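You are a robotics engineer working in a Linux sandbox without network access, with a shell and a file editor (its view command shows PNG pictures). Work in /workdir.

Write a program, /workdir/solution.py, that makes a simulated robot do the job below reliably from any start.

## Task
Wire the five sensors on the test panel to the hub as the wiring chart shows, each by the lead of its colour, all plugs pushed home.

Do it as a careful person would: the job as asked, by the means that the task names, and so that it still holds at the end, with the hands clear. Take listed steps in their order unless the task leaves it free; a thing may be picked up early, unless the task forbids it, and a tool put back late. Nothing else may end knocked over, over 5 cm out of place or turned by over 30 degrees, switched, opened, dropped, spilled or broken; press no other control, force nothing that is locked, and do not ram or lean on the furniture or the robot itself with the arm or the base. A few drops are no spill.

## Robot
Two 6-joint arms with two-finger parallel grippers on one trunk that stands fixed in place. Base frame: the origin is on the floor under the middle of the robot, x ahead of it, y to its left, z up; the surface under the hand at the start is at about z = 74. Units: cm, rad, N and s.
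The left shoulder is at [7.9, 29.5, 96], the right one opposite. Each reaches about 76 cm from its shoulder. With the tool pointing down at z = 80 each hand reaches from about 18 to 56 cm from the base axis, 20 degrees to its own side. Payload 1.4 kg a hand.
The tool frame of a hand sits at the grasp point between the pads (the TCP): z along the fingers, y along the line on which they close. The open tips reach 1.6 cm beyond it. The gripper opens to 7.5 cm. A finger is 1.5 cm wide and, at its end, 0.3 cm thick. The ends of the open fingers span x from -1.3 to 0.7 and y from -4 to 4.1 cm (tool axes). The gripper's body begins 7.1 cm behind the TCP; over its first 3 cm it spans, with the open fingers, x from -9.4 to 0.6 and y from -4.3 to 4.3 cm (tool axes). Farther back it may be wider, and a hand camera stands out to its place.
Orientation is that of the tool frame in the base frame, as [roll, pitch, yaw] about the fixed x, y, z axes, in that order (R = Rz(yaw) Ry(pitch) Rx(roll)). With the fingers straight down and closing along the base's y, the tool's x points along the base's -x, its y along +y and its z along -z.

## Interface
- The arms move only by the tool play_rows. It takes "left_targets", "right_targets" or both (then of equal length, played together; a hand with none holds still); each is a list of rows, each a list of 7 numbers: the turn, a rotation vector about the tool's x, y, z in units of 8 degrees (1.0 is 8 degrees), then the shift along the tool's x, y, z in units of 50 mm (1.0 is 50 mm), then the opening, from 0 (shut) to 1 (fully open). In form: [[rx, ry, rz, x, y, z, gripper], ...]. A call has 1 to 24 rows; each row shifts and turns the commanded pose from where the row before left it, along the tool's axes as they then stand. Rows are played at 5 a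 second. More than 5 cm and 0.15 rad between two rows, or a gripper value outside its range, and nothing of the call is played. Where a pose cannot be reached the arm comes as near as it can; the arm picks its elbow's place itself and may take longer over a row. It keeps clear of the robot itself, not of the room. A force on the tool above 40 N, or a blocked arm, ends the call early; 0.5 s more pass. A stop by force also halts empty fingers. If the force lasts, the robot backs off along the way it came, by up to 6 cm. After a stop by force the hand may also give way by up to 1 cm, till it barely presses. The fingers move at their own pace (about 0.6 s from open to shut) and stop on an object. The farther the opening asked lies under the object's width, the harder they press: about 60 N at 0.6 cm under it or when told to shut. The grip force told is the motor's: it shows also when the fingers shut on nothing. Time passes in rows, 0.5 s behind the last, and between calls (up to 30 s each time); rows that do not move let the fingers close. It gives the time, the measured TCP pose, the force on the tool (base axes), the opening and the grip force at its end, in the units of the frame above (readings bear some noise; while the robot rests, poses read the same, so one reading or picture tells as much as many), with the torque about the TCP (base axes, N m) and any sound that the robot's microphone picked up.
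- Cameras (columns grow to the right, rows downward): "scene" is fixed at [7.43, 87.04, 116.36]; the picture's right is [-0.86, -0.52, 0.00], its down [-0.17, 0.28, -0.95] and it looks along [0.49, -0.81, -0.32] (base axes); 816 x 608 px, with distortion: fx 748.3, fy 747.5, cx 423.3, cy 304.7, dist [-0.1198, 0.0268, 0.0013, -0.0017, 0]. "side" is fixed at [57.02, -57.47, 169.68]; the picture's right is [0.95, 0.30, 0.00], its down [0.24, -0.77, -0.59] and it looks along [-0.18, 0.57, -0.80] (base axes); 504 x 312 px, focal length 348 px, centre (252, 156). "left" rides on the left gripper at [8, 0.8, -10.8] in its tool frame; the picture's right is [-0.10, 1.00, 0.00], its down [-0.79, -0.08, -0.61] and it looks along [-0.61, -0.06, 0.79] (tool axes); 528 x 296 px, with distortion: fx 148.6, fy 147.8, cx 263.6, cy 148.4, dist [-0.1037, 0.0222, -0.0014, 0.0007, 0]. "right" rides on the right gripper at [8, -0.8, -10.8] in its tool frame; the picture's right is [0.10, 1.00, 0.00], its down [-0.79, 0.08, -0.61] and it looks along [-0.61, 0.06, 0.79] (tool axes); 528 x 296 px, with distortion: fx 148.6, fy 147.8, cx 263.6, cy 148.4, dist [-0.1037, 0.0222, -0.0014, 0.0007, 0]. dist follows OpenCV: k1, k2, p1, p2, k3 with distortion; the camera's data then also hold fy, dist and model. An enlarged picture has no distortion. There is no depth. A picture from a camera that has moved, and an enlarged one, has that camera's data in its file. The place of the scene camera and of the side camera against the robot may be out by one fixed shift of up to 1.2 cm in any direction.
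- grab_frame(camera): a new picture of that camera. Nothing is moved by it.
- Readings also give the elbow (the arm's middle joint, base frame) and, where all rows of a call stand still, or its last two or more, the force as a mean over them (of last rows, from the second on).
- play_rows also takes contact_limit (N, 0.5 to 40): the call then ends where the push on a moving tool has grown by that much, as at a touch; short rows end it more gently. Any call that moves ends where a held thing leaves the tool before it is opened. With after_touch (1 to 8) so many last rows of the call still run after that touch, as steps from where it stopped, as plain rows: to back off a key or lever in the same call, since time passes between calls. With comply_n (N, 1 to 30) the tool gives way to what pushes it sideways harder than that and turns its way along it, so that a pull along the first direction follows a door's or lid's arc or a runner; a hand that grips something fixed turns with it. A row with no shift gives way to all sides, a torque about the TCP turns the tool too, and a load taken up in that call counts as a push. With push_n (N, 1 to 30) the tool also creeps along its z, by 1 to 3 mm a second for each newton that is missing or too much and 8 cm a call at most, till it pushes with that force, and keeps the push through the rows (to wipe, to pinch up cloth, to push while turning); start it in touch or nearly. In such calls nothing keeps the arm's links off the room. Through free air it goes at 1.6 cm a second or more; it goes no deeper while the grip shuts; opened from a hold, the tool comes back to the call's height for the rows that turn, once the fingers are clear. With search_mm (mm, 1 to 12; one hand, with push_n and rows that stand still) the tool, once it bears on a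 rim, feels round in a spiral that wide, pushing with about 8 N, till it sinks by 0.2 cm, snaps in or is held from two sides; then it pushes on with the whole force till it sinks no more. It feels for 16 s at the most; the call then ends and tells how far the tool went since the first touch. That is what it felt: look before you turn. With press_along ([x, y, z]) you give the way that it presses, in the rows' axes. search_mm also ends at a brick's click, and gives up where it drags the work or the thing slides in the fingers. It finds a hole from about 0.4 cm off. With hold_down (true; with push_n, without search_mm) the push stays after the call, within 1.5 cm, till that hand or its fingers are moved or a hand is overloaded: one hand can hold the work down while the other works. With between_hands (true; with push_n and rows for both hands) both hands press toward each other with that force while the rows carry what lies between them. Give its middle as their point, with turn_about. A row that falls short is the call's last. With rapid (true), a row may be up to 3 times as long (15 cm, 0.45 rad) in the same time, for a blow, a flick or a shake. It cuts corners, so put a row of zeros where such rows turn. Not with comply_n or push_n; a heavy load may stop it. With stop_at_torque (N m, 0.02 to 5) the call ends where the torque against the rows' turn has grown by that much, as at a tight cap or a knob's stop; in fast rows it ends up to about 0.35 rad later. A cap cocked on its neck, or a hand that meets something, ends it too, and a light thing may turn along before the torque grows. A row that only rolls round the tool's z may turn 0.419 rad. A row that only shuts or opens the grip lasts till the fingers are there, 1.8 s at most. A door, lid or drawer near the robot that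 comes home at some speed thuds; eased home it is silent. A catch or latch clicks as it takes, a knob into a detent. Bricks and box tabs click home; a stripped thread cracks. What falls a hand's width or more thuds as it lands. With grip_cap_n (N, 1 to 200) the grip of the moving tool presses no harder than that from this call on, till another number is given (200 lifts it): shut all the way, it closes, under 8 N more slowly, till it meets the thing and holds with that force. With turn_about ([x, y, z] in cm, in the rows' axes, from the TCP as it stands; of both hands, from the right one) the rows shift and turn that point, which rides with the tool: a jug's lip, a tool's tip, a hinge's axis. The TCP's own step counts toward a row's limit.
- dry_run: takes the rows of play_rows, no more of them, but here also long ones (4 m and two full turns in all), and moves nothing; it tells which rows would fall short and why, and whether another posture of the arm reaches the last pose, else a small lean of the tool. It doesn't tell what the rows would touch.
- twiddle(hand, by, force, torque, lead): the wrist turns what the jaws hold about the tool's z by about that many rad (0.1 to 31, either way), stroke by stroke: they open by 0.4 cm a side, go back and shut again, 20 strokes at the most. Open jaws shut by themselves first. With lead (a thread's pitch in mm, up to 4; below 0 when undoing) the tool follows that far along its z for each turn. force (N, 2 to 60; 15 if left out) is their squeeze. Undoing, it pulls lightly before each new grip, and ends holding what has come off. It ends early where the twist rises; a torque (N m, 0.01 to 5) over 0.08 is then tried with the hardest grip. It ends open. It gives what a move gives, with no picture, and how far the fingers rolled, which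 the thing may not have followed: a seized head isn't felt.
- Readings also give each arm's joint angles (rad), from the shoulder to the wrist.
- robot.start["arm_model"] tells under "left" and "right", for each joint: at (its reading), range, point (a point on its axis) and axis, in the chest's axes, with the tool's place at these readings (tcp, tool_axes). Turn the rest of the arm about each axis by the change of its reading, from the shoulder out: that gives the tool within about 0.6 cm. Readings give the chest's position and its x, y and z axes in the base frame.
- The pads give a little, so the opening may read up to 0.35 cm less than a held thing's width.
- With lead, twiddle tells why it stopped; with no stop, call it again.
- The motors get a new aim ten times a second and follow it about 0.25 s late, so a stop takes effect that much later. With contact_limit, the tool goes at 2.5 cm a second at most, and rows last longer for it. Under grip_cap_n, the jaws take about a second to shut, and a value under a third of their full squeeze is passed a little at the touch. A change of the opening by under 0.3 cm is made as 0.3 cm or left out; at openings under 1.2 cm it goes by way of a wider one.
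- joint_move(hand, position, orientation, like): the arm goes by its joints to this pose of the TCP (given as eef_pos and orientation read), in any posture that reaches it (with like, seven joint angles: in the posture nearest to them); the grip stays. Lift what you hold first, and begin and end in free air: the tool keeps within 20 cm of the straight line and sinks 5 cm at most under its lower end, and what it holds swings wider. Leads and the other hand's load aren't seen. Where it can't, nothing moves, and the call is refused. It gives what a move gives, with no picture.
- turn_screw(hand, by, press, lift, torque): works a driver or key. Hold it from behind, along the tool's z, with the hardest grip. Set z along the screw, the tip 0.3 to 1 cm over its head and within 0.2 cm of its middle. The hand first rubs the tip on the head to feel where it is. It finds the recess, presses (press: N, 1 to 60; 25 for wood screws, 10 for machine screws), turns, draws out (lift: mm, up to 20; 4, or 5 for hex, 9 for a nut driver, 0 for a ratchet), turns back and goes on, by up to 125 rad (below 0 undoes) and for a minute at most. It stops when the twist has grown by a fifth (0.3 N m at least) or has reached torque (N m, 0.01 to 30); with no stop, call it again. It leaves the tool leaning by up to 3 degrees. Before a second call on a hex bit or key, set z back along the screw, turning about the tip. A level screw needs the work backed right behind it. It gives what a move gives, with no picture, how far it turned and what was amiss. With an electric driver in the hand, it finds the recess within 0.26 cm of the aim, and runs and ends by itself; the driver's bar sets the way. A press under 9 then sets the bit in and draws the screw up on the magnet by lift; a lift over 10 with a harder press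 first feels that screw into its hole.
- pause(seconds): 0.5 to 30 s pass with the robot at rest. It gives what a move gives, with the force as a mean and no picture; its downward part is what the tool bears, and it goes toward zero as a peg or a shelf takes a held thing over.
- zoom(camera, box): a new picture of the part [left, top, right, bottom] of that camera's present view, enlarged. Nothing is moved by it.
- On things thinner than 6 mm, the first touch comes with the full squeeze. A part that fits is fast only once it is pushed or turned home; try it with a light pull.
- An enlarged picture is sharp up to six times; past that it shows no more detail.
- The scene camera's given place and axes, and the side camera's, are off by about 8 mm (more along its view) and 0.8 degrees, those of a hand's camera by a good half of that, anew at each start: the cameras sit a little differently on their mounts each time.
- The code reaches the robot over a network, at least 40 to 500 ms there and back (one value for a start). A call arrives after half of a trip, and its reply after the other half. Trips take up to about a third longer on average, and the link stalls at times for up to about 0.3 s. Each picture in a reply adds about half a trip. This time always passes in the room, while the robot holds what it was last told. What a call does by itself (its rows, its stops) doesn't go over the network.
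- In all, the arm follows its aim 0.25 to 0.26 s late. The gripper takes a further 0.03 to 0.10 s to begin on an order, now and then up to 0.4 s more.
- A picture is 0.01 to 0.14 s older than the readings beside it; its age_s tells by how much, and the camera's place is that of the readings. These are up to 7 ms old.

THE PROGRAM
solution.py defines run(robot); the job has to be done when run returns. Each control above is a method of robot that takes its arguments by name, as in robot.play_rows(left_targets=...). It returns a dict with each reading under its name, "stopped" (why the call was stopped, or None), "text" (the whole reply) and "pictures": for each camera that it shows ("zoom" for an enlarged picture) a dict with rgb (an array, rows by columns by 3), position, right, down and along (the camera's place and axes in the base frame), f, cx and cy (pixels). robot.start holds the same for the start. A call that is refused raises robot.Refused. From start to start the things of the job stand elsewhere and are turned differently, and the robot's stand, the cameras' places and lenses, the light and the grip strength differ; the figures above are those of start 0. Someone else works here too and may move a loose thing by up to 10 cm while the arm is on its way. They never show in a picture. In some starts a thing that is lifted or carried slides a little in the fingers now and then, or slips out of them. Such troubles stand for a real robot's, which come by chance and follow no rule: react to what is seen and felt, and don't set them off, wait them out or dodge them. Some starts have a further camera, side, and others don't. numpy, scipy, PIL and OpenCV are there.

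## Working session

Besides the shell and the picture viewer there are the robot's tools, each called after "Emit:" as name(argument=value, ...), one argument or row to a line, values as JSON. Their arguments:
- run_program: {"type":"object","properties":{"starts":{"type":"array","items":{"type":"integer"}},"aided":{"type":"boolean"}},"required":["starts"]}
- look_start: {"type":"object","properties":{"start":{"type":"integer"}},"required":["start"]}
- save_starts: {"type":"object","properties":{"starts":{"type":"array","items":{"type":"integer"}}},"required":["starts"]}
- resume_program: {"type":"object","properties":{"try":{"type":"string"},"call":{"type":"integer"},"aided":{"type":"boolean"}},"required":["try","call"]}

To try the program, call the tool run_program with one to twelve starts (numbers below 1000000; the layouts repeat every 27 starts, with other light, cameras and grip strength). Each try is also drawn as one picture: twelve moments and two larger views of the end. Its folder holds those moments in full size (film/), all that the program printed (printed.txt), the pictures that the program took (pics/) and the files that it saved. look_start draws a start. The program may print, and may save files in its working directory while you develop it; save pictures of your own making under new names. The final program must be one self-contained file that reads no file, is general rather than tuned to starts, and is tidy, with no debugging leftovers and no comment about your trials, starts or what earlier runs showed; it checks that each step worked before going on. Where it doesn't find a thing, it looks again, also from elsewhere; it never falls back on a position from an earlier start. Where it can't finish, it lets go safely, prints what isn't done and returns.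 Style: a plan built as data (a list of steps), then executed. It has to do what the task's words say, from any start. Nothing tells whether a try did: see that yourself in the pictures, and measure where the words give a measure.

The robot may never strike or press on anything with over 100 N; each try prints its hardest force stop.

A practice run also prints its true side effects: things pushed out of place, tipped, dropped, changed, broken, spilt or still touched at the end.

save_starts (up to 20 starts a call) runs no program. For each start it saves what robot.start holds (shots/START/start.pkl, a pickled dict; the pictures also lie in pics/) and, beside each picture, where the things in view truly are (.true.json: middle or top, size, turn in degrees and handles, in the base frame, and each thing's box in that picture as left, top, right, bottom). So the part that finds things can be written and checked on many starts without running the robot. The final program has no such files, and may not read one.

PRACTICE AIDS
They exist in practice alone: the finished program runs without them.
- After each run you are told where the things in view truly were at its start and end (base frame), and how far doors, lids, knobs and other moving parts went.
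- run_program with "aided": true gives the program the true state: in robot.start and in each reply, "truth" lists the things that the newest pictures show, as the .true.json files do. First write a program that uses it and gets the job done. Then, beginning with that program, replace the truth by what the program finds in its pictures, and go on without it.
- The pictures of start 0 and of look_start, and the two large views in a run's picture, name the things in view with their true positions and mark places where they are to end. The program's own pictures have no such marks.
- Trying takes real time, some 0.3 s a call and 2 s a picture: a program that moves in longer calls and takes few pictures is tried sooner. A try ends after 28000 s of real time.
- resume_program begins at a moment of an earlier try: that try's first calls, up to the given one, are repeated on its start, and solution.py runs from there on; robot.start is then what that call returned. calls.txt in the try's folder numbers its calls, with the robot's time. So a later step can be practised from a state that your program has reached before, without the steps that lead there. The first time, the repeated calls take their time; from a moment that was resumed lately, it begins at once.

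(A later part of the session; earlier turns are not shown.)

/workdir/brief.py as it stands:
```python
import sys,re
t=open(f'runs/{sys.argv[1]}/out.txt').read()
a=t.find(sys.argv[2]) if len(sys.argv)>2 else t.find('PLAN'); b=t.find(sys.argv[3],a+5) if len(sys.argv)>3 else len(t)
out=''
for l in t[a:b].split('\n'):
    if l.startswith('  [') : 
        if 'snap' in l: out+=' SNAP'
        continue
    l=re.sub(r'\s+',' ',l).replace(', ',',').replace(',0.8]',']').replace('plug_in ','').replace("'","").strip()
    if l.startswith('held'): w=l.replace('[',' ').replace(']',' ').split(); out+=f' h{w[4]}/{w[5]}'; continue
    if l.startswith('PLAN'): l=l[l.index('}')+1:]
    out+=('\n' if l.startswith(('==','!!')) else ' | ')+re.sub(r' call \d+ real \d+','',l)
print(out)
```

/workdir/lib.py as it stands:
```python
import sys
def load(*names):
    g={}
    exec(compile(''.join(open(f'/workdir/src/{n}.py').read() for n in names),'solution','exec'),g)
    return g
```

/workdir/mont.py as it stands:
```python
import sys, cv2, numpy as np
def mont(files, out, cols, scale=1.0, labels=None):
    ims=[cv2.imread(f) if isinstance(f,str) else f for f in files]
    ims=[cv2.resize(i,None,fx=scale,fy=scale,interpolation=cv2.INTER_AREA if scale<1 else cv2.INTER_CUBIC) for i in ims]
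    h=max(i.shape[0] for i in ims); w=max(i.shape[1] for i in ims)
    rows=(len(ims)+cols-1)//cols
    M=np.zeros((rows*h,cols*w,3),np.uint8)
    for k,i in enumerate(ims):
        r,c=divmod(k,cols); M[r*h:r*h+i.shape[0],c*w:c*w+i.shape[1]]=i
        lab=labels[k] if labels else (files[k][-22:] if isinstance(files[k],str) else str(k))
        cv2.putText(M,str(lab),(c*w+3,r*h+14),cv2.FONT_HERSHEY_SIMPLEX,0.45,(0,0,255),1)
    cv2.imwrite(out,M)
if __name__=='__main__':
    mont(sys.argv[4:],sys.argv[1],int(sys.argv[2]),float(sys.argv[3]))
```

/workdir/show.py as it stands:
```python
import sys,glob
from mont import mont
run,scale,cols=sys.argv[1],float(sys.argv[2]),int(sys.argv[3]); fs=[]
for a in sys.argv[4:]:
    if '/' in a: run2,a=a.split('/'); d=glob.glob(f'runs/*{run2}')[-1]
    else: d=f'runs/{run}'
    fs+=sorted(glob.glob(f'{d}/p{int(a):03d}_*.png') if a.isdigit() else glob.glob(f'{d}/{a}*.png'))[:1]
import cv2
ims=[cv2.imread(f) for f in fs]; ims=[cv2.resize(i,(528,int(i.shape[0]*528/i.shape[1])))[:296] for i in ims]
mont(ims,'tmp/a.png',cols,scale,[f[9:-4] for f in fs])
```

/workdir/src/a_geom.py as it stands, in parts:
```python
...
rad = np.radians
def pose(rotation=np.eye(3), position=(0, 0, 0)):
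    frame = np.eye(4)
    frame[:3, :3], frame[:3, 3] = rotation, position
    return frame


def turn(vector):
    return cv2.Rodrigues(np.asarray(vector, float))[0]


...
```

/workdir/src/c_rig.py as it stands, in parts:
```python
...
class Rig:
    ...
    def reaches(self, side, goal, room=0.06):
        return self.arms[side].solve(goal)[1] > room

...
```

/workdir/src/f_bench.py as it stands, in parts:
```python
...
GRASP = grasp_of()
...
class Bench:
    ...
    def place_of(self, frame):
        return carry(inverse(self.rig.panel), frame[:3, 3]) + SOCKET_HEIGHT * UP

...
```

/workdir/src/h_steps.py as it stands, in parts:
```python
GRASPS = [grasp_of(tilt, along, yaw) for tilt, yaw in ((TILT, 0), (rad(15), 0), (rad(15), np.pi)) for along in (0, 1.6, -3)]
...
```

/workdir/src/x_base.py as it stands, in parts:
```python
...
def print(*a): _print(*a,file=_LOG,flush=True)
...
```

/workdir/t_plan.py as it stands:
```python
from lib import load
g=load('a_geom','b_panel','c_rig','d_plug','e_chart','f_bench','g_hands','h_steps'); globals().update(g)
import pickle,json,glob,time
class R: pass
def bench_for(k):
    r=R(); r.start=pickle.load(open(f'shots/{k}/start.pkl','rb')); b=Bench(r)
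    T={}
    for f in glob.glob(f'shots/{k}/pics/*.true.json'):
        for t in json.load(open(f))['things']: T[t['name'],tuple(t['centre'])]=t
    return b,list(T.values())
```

```bash
cd /workdir; cat > t_z.py <<'E'
import re,glob,pickle,sys,numpy as np
rows=[]
for d in sys.argv[1:]:
    t=open(d+'/out.txt').read()
    for m in re.finditer(r'   held (\d+) (\[.*\]) (\S+)\n   lined (\w+) (\S+) (\[.*\])\n((?:  \[.*\n)+)',t):
        col,sock=re.findall(r'== plug_in (\w+) (\w)',t[:m.start()])[-1]
        took=re.findall(r'took (\w+) .* open \S+ (\[.*\]) pitch',t[:m.start()])[-1]; placed=re.findall(r'placed \d+ \w+ (\[.*\]) pitch',t[:m.start()])[-1]
        p=pickle.load(open(glob.glob(f'{d}/p{int(m[1]):03d}_*.pkl')[0],'rb')); V=lambda s:np.array(s.strip('[]').split(),float)
        if not p['truth']: continue
        T=min([x for x in p['truth'] if x['name']==col+' plug'],key=lambda x:np.linalg.norm(x['centre']-p['hand'][:3,3]))
        if abs(T['tilt']-90)>4: continue
        rows.append((T['centre'][2]-78-V(m[6])[2],V(m[2])[2],float(m[3]),V(took[1])[2],V(placed)[0],col=='black',p['table']-74))
R=np.array(rows); np.set_printoptions(precision=2,suppress=True,linewidth=150)
print('err h clear tookz placedx black table'); 
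for b in (0,1):
    r=R[R[:,5]==b]; print(len(r),'mean',r.mean(0),'sd',r.std(0)); print(' corr',np.corrcoef(r[:,[0,1,3,4,6]].T)[0])
    for cols in ([1],[3],[4],[1,3]):
        A=np.c_[r[:,cols],np.ones(len(r))]; c=np.linalg.lstsq(A,r[:,0],rcond=None)[0]; print('  ',cols,c,(A@c-r[:,0]).std().round(3))
E
python3 t_z.py runs/016_* runs/015_*
```

```text
Traceback (most recent call last):
  File "/workdir/t_z.py", line 7, in <module>
    took=re.findall(r'took (\w+) .* open \S+ (\[.*\]) pitch',t[:m.start()])[-1]; placed=re.findall(r'placed \d+ \w+ (\[.*\]) pitch',t[:m.start()])[-1]
         ~~~~~~~~~~~~~~~~~~~~~~~~~~~~~~~~~~~~~~~~~~~~~~~~~~~~~~~~~~~~~~~~~~^^^^
IndexError: list index out of range
```

```bash
cd /workdir; python3 t_z.py runs/016_*
```

```text
err h clear tookz placedx black table
36 mean [ 0.12  0.19  0.7  -0.22  0.16  0.   -0.18] sd [0.12 0.06 0.07 0.13 0.24 0.   0.08]
 corr [ 1.    0.39 -0.93  0.7  -0.43]
   [1] [ 0.78 -0.03] 0.111
   [3] [-0.84 -0.06] 0.043
   [4] [0.34 0.07] 0.086
   [1, 3] [-0.16 -0.88 -0.04] 0.042
14 mean [-0.04  0.07  0.33 -0.08  0.08  1.   -0.07] sd [0.06 0.27 0.1  0.05 0.11 0.   0.05]
 corr [ 1.    0.2  -0.86 -0.17 -0.23]
   [1] [ 0.04 -0.04] 0.06
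   [3] [-1.   -0.12] 0.031
   [4] [-0.09 -0.03] 0.06
   [1, 3] [ 0.01 -0.99 -0.12] 0.031
```

```bash
cd /workdir; cat > t_lay2.py <<'E'
from t_plan import *
np.set_printoptions(precision=1,suppress=True,linewidth=170)
L=pickle.load(open('tmp/lay.pkl','rb'))
for k in range(27):
    b,T=bench_for(k); v=L[k]; b.rig.calibration.mean[:4]=[v[0],v[1],78,v[2]]
    s=''
    for c in ('green','purple','yellow','black','orange'):
        P=[t for t in T if t['name']==c+' plug']
        s+=f" {c[0]}"+' '.join('%.0f,%.0f'%tuple(b.place_of(pose(position=t['centre']))[:2]) for t in sorted(P,key=lambda t:-t['centre'][1]))+'/%.0f'%((P[0]['yaw']+180)%180-90 if P else 0)
    print(k,v[:2],round(np.degrees(v[2])),s)
E
python3 t_lay2.py
```

```text
0 [49.1  7.1] 0  g13,32 17,28/33 p-10,14 -10,8/13 y-9,-2 -12,-7/-32 b-8,-14 -10,-19/-23 o-2,-33 -2,-39/-2
1 [50.7  0.3] 0  g-5,26 -6,21/-8 p-4,7 -6,2/-25 y-4,-3 -4,-9/-7 b-13,-13 -10,-17/29 o1,-34 1,-39/-1
2 [49.1  2.1] 0  g-1,33 -3,28/-28 p-6,16 -9,11/-31 y-3,1 -5,-4/-21 b-13,-9 -11,-14/22 o1,-32 1,-38/-2
3 [58.   4.4] -2  g-7,36 -7,31/4 p-7,12 -8,7/-15 y-15,5 -14,-1/7 b-9,-13 -6,-19/21 o-2,-27 2,-32/36
4 [52.7 -8.1] 2  g-1,27 -4,22/-29 p-2,14 -3,8/-7 y-7,0 -6,-5/11 b-3,-11 -6,-15/-29 o-10,-22 -8,-28/26
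5 [51.7  1.2] 1  g-5,22 -7,17/-21 p-0,4 1,-2/10 y-8,-3 -7,-6/15 b-6,-13 -9,-18/-30 o0,-31 -2,-36/-26
6 [ 50.8 -10.8] -1  g-4,33 -6,28/-18 p-7,20 -8,14/-12 y-8,3 -10,-2/-14 b-4,-13 -4,-19/-4 o-1,-27 -3,-33/-22
7 [53.6 -5.8] -1  g-7,25 -9,20/-22 p-4,14 -4,8/-2 y-2,-4 -3,-9/-2 b-2,-18 -1,-24/7 o0,-31 -1,-36/-14
8 [50.2 -2.1] 1  g-2,28 -4,23/-12 p-6,11 -8,6/-21 y-4,0 -3,-5/12 b-8,-10 -8,-16/-4 o-1,-30 -4,-35/-30
9 [50.1 -4. ] 1  g11,30 10,25/-11 p-6,13 -3,9/32 y-5,-4 -5,-10/7 b-9,-18 -6,-22/33 o-8,-32 -8,-38/7
10 [52.  -1.8] 1  g-10,34 -7,29/23 p-6,13 -8,8/-18 y-12,-1 -14,-6/-23 b-12,-13 -14,-18/-28 o-12,-34 -14,-39/-19
11 [50.  -4.6] 1  g-10,29 -11,24/-13 p-9,11 -10,5/-20 y-10,-2 -9,-8/11 b-6,-18 -8,-24/-18 o-1,-33 -1,-39/9
12 [51.1  5.3] 0  g-11,24 -8,19/26 p-9,13 -9,9/-11 y-7,-4 -10,-9/-27 b-8,-17 -8,-22/0 o-7,-30 -10,-35/-27
13 [50.5 -3.6] 2  g-9,23 -10,18/-17 p-9,10 -8,5/11 y-6,-4 -5,-10/7 b-9,-17 -9,-22/5 o1,-36 -2,-41/-32
14 [50.2  2. ] 0  g-7,24 -7,18/1 p-11,14 -12,8/-4 y-9,3 -10,-3/-13 b-8,-16 -7,-21/12 o-10,-27 -10,-33/-3
15 [55.5  5.8] 0  g-3,35 -0,30/30 p-10,11 -13,6/-26 y-4,4 -5,-2/-9 b-5,-11 -6,-17/-10 o-11,-27 -11,-32/-5
16 [ 55.  -11.9] 0  g-7,29 -8,24/-8 p-4,16 -7,12/-30 y-8,0 -9,-6/-3 b-12,-12 -11,-18/6 o7,-33 7,-39/-6
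17 [53.1  8.6] 0  g-8,24 -8,18/-4 p-10,9 -13,4/-22 y-5,-0 -5,-6/0 b-4,-10 -4,-15/0 o-3,-25 -3,-30/2
18 [55.   7.4] 6  g-8,23 -11,19/-34 p-5,5 -4,-0/24 y-6,-5 -6,-11/-1 b-5,-21 -7,-26/-16 o-10,-31 -12,-36/-15
19 [56.  -8.3] -2  g-10,30 -13,25/-31 p-20,15 -13,13/56 y-11,6 -12,1/0 b-12,-6 -12,-12/-7 o-10,-25 -11,-31/-8
20 [58.2  4.2] 1  g-14,20 -14,15/-1 p-8,5 -8,-0/1 y-12,-6 -10,-11/26 b-10,-22 -12,-28/-25 o-9,-34 -12,-39/-33
21 [46.6  2.8] 0  g-3,32 -5,26/-18 p-4,14 -6,8/-14 y-5,-0 -8,-5/-31 b-5,-16 -3,-21/23 o3,-35 -0,-39/-30
22 [ 48.4 -13.3] 0  g16,35 16,29/6 p-4,18 -2,13/16 y-3,1 -6,-4/-26 b-4,-8 -5,-14/-7 o-7,-21 -6,-26/7
23 [49.5 -5.9] 0  g-6,25 -3,20/28 p-15,8 -13,3/18 y-6,-2 -5,-8/5 b-4,-13 -4,-19/-6 o-11,-30 -8,-35/29
24 [49.  -4.9] 0  g4,29 1,24/-31 p-10,11 -9,5/8 y-9,-1 -8,-7/14 b-6,-17 -5,-22/4 o4,-37 7,-42/27
25 [49.7 -2.2] 0  g15,22 15,16/-5 p-11,12 -9,7/28 y-7,-2 -7,-7/-12 b-8,-14 -11,-19/-25 o1,-33 -2,-37/-36
26 [55.1 -6.8] 0  g7,35 5,30/-24 p-4,14 -3,8/4 y-13,0 -11,-5/27 b-9,-10 -11,-15/-18 o-6,-31 -7,-36/-9
```

```bash
cd /workdir; for s in 0 3 5 7 16 22; do grep -n "== plug_in orange 5\|== plug_in yellow A" -A40 runs/016_start$s/out.txt | grep -m2 "saw" | sed "s/^/$s: /" | cut -c1-120; done; for s in 3 5 16; do python3 brief.py 016_start$s | grep "^== \(move\|orange\|yellow\)" | sed 's/ h[-0-9.]*\/[0-9.]*//g; s/| placed[^|]*//g; s/| lined[^|]*//g; s/| truth.*//; s/ open [^|]*//g' | cut -c1-420; done
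```

```text
0: 189-   saw 76 orange [([-7.5, 6.3, 0.8], 38), ([-7.5, 3.3, 0.8], -8)]
0: 212-   saw 83 orange [([-10.9, -0.4, 0.8], 100)]
3: 208-   saw 81 orange [([-10.7, 6.7, 0.8], 36), ([-13.2, 8.6, 0.8], 24)]
3: 233-   saw 89 orange [([-12.2, 7.9, 0.8], 61)]
5: 208-   saw 79 orange [([-8.8, 8.2, 0.8], -17), ([-7.7, 5.7, 0.8], 3)]
5: 220-   saw 83 orange [([-8.7, 8.4, 0.8], -15), ([-7.8, 5.6, 0.8], 3)]
7: 374-   saw 122 orange [([-10.5, 13.3, 0.8], 15), ([-7.8, 5.9, 0.8], 2)]
7: 402-   saw 131 orange [([-10.2, 10.2, 0.8], 60)]
16: 192-   saw 74 orange [([-6.6, 6.5, 0.8], -6)]
16: 194-   saw 76 orange [([-7.5, 6.6, 0.8], -27)]
== move_lead yellow 36.0 0 | saw 30 yellow [([-11.4,1.8],7),([-10.7,-3.7],8)] | took left [0]| hang ([-8.0,44.0,37.0],1) [([-15.4,47.3,1.8],74.0),([-6.9,43.9,33.0],-90.0)] | put ([-11.0,41.0],1) | saw 34 yellow [([-11.2,40.7],12),([-16.8,50.0],38)] 
== move_lead orange 6.0 0
== move_lead orange 6.0 1 | saw 74 orange [([3.9,-35.2],37),([0.6,-30.7],36)] | took right [0]| hang ([-8.0,9.0,41.0],35) [([-13.4,3.6,4.9],118.0),([-7.3,9.3,37.8],-55.0)] | put ([-11.0,6.0],35) | saw 78 orange [([-13.3,8.5],23),([-10.8,6.6],36)] 
== orange 5 0 | saw 81 orange [([-10.7,6.7],36),([-13.2,8.6],24)] | took left []
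== orange B 0 | saw 89 orange [([-12.2,7.9],61)] | took left []
== yellow A 0 | saw 110 yellow [([-11.2,40.6],12),([-16.8,49.9],36)] | took left []| NO SIGHT 117 
== yellow 2 0 | saw 119 yellow [([-15.5,36.0],80)] | took left []
== move_lead yellow 36.0 0 | saw 31 yellow [([-11.4,-0.2],16),([-9.9,-2.8],27)] | took left [0]| hang ([-5.0,39.0,37.0],1) [([-12.4,43.9,1.7],72.0),([-5.4,38.0,33.5],-90.0)] | put ([-8.0,36.0],1) | saw 35 yellow [([-12.1,43.8],25),([-8.2,35.6],13)] 
== move_lead orange 6.0 0 | saw 72 orange [([-1.9,-26.7],-25),([-4.4,-31.8],-26)] | took right [0]| hang ([-5.0,9.0,41.0],1) [([-9.3,4.1,5.1],85.0),([-5.2,8.4,38.0],-90.0)] | put ([-8.0,6.0],1) | saw 76 orange [([-8.9,8.2],-17),([-7.8,5.6],3)] 
== orange 5 0 | saw 79 orange [([-8.8,8.2],-17),([-7.7,5.7],3)] 
== orange 5 1 | saw 83 orange [([-8.7,8.4],-15),([-7.8,5.6],3)] | took right []
== orange B 0 | saw 92 orange [([-7.8,7.2],44)] | took left []
== yellow A 0 | saw 115 yellow [([-12.0,43.6],25),([-8.1,35.4],13)] | took left []| NO SIGHT 126 
== yellow 2 0 | saw 128 yellow [([-11.8,36.8],69)] | took left []
== move_lead yellow 36.0 0 | saw 31 yellow [([-8.2,0.6],-3),([-8.6,-5.0],-3)] | took right [2]| hang ([-11.0,39.0,37.0],70) [([-12.7,30.7,0.9],85.0),([-11.1,39.8,32.6],-74.0)] | put ([-14.0,36.0],70) | saw 35 yellow [([-10.9,29.5],-2),([-13.7,36.1],71)] 
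== move_lead orange 6.0 0 | saw 66 orange [([7.2,-38.5],-6),([7.8,-32.9],-6)] | took right [0]| hang ([-5.0,9.0,41.0],0) [([-13.9,4.5,5.0],87.0),([-5.5,9.0,37.7],-90.0)] | put ([-8.0,6.0],0) | saw 70 orange [([-7.5,6.5],-26)] | saw 72 orange [([-7.6,6.7],-26)] 
== orange 5 0 | saw 74 orange [([-6.6,6.5],-6)] | saw 76 orange [([-7.5,6.6],-27)] | took right []
== orange B 0 | saw 82 orange [([-6.9,5.1],33)] | took right []
== yellow A 0 | saw 107 yellow [([-10.7,14.2],78),([-16.6,15.0],85)] | took right []| NO SIGHT 112 | NO SIGHT 116 | NO SIGHT 120 | NO SIGHT 121 | NO SIGHT 122 
== yellow 2 0 | saw 123 yellow [([-17.6,15.1],112)] | took right []
```

```bash
cd /workdir; python3 show.py 016_start0 1.0 3 76 016_start3/81 016_start5/79 016_start7/122 016_start16/76 016_start16/107 016_start3/89 016_start5/92 016_start16/82
```

```text
(no output)
```

View /workdir/tmp/a.png

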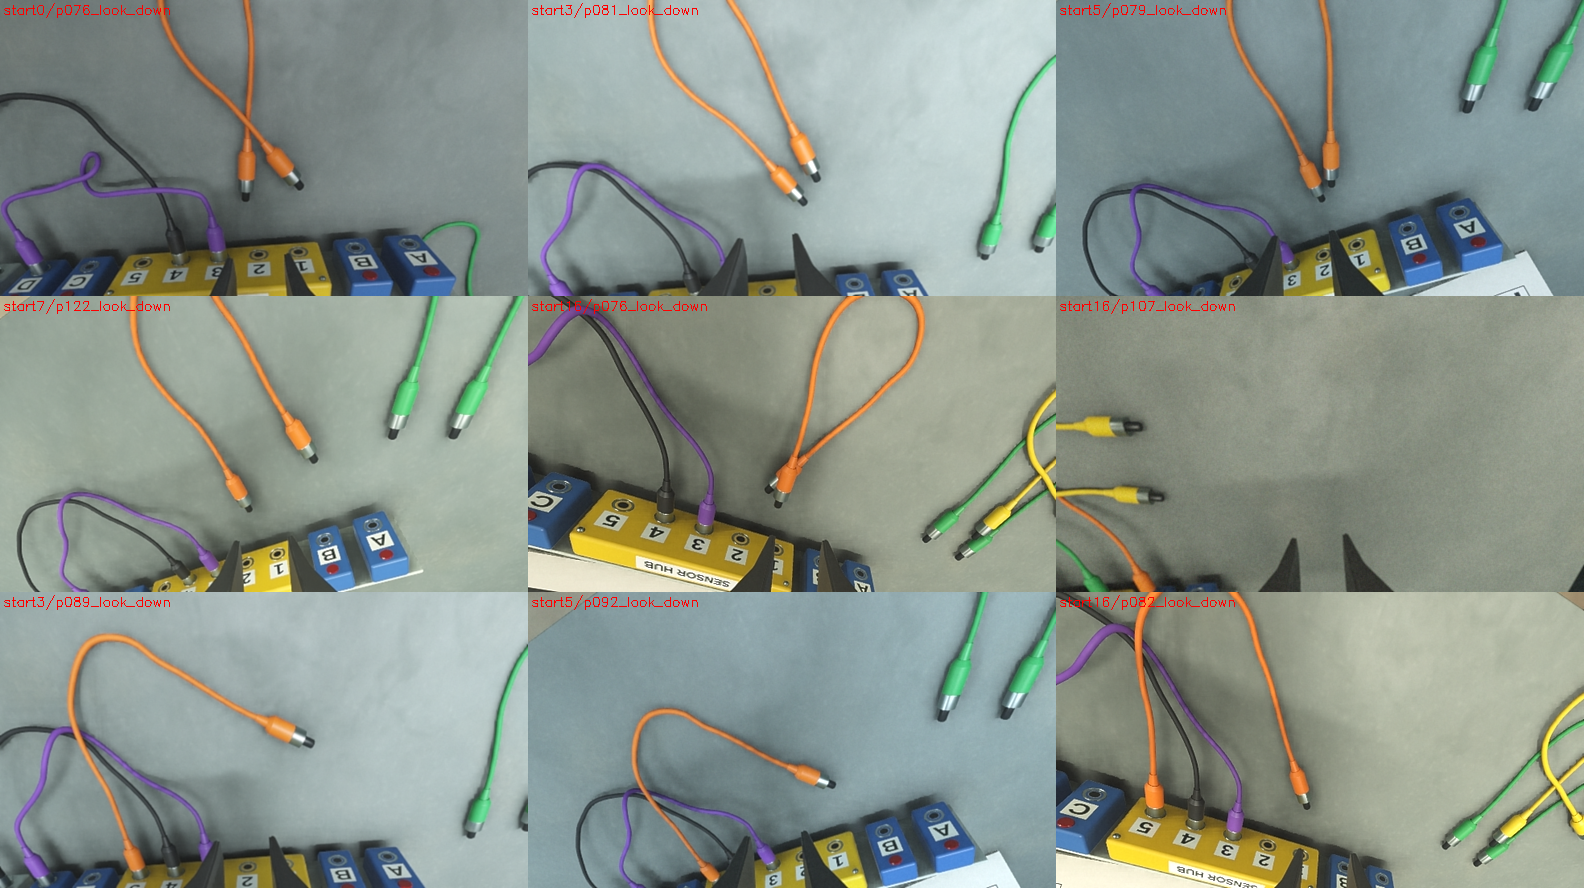

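```bash
cd /workdir; cat > t_reach2.py <<'E'
from t_plan import *
b,T=bench_for(0); b.rig.calibration.mean[:4]=[53.9,0,78,0]
print(b.rig.arms['left'].limits.round(2).tolist())
for name,g,h,pit in (('table GRASP',GRASP,.76,0),('table+7',GRASP,7.76,0),('table+15',GRASP,15,0),('t15',GRASPS[3],.76,0),('41 p15',GRASP,41,15),('41 p30',GRASP,41,30),('41 p0',GRASP,41,0)):
    print(name,'left arm: y range by x=50,46,42,38,34')
    for yaw in (-70,-35,0,35,70):
        s=''
        for x in (50,46,42,38,34):
            ok=[y for y in range(-40,70,2) if b.rig.reaches('left',pose(turn([0,0,rad(yaw)])@turn([0,-rad(pit),0]),[x,y,74+h])@g)]
            s+=f' {ok[0]:4d}..{ok[-1]:3d}{"*" if len(ok)!=(ok[-1]-ok[0])//2+1 else " "}' if ok else '      -    '
        print('   %4d'%yaw,s)
E
python3 t_reach2.py
```

```text
[[-2.58, 3.02], [-1.54, 2.06], [0.03, 3.05], [-1.54, 1.54], [0.03, 3.11], [-2.06, 2.06]]
table GRASP left arm: y range by x=50,46,42,38,34
    -70   -16.. 52   -20.. 54   -22.. 50   -26.. 46   -28.. 44 
    -35   -16.. 64   -20.. 66   -22.. 68   -24.. 68   -26.. 68 
      0   -12.. 68   -14.. 68   -16.. 68   -18.. 68   -20.. 68 
     35    -4.. 68    -6.. 68    -8.. 68   -10.. 68   -12.. 68 
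     70     8.. 68     6.. 68    10.. 68    14.. 68    16.. 68 
table+7 left arm: y range by x=50,46,42,38,34
    -70   -14.. 50   -18.. 54   -22.. 50   -24.. 46   -26.. 44 
    -35   -16.. 62   -18.. 66   -22.. 68   -24.. 68   -26.. 68 
      0   -10.. 68   -14.. 68   -16.. 68   -18.. 68   -20.. 68 
     35    -2.. 68    -6.. 68    -8.. 68   -10.. 68   -10.. 68 
     70    10.. 68     6.. 68    10.. 68    14.. 68    16.. 68 
table+15 left arm: y range by x=50,46,42,38,34
    -70   -12.. 44   -16.. 48   -20.. 50   -22.. 46   -24.. 44 
    -35   -14.. 60   -16.. 62   -20.. 66   -22.. 66   -24.. 68 
      0    -8.. 68   -12.. 68   -14.. 68   -16.. 68   -18.. 68 
     35     0.. 68    -2.. 68    -4.. 68    -6.. 68    -6.. 68 
     70    16.. 68    12.. 68    10.. 68    14.. 68    16.. 68 
t15 left arm: y range by x=50,46,42,38,34
    -70    -2.. 58    -6.. 62   -10.. 64   -14.. 60   -16.. 56 
    -35    -2.. 60    -6.. 64   -10.. 68   -14.. 68   -16.. 68 
      0    -2.. 62    -6.. 66   -10.. 68   -12.. 68   -16.. 68 
     35     0.. 62    -4.. 66    -8.. 68   -12.. 68   -14.. 68 
     70     2.. 62    -2.. 66    -4.. 68     0.. 68     4.. 68 
41 p15 left arm: y range by x=50,46,42,38,34
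    -70       -        0.. 16    -6.. 18   -12.. 18   -14.. 18 
    -35     0.. 40    -4.. 40    -8.. 40   -12.. 38   -12.. 36 
      0     6.. 54     2.. 58     0.. 60    -2.. 62    -2.. 62 
     35    20.. 60    20.. 64    20.. 68    22.. 68    24.. 68 
     70       -       44.. 60    42.. 66    42.. 68    42.. 68 
41 p30 left arm: y range by x=50,46,42,38,34
    -70   -10.. 22   -16.. 22   -20.. 22   -22.. 22   -26.. 20 
    -35   -14.. 48   -16.. 48   -20.. 46   -20.. 42   -22.. 38 
      0    -6.. 66    -8.. 68    -8.. 68   -10.. 68   -10.. 68 
     35    12.. 68    12.. 68    14.. 68    18.. 68    22.. 68 
     70    38.. 68    38.. 68    38.. 68    38.. 68    40.. 68 
41 p0 left arm: y range by x=50,46,42,38,34
    -70       -          -          -          -        0..  8 
    -35       -       14.. 22     6.. 28     2.. 28    -2.. 28 
      0       -       18.. 42    14.. 46    12.. 48    12.. 48 
     35       -       38.. 46    32.. 54    32.. 58    32.. 62 
     70       -          -          -          -       52.. 60 
```

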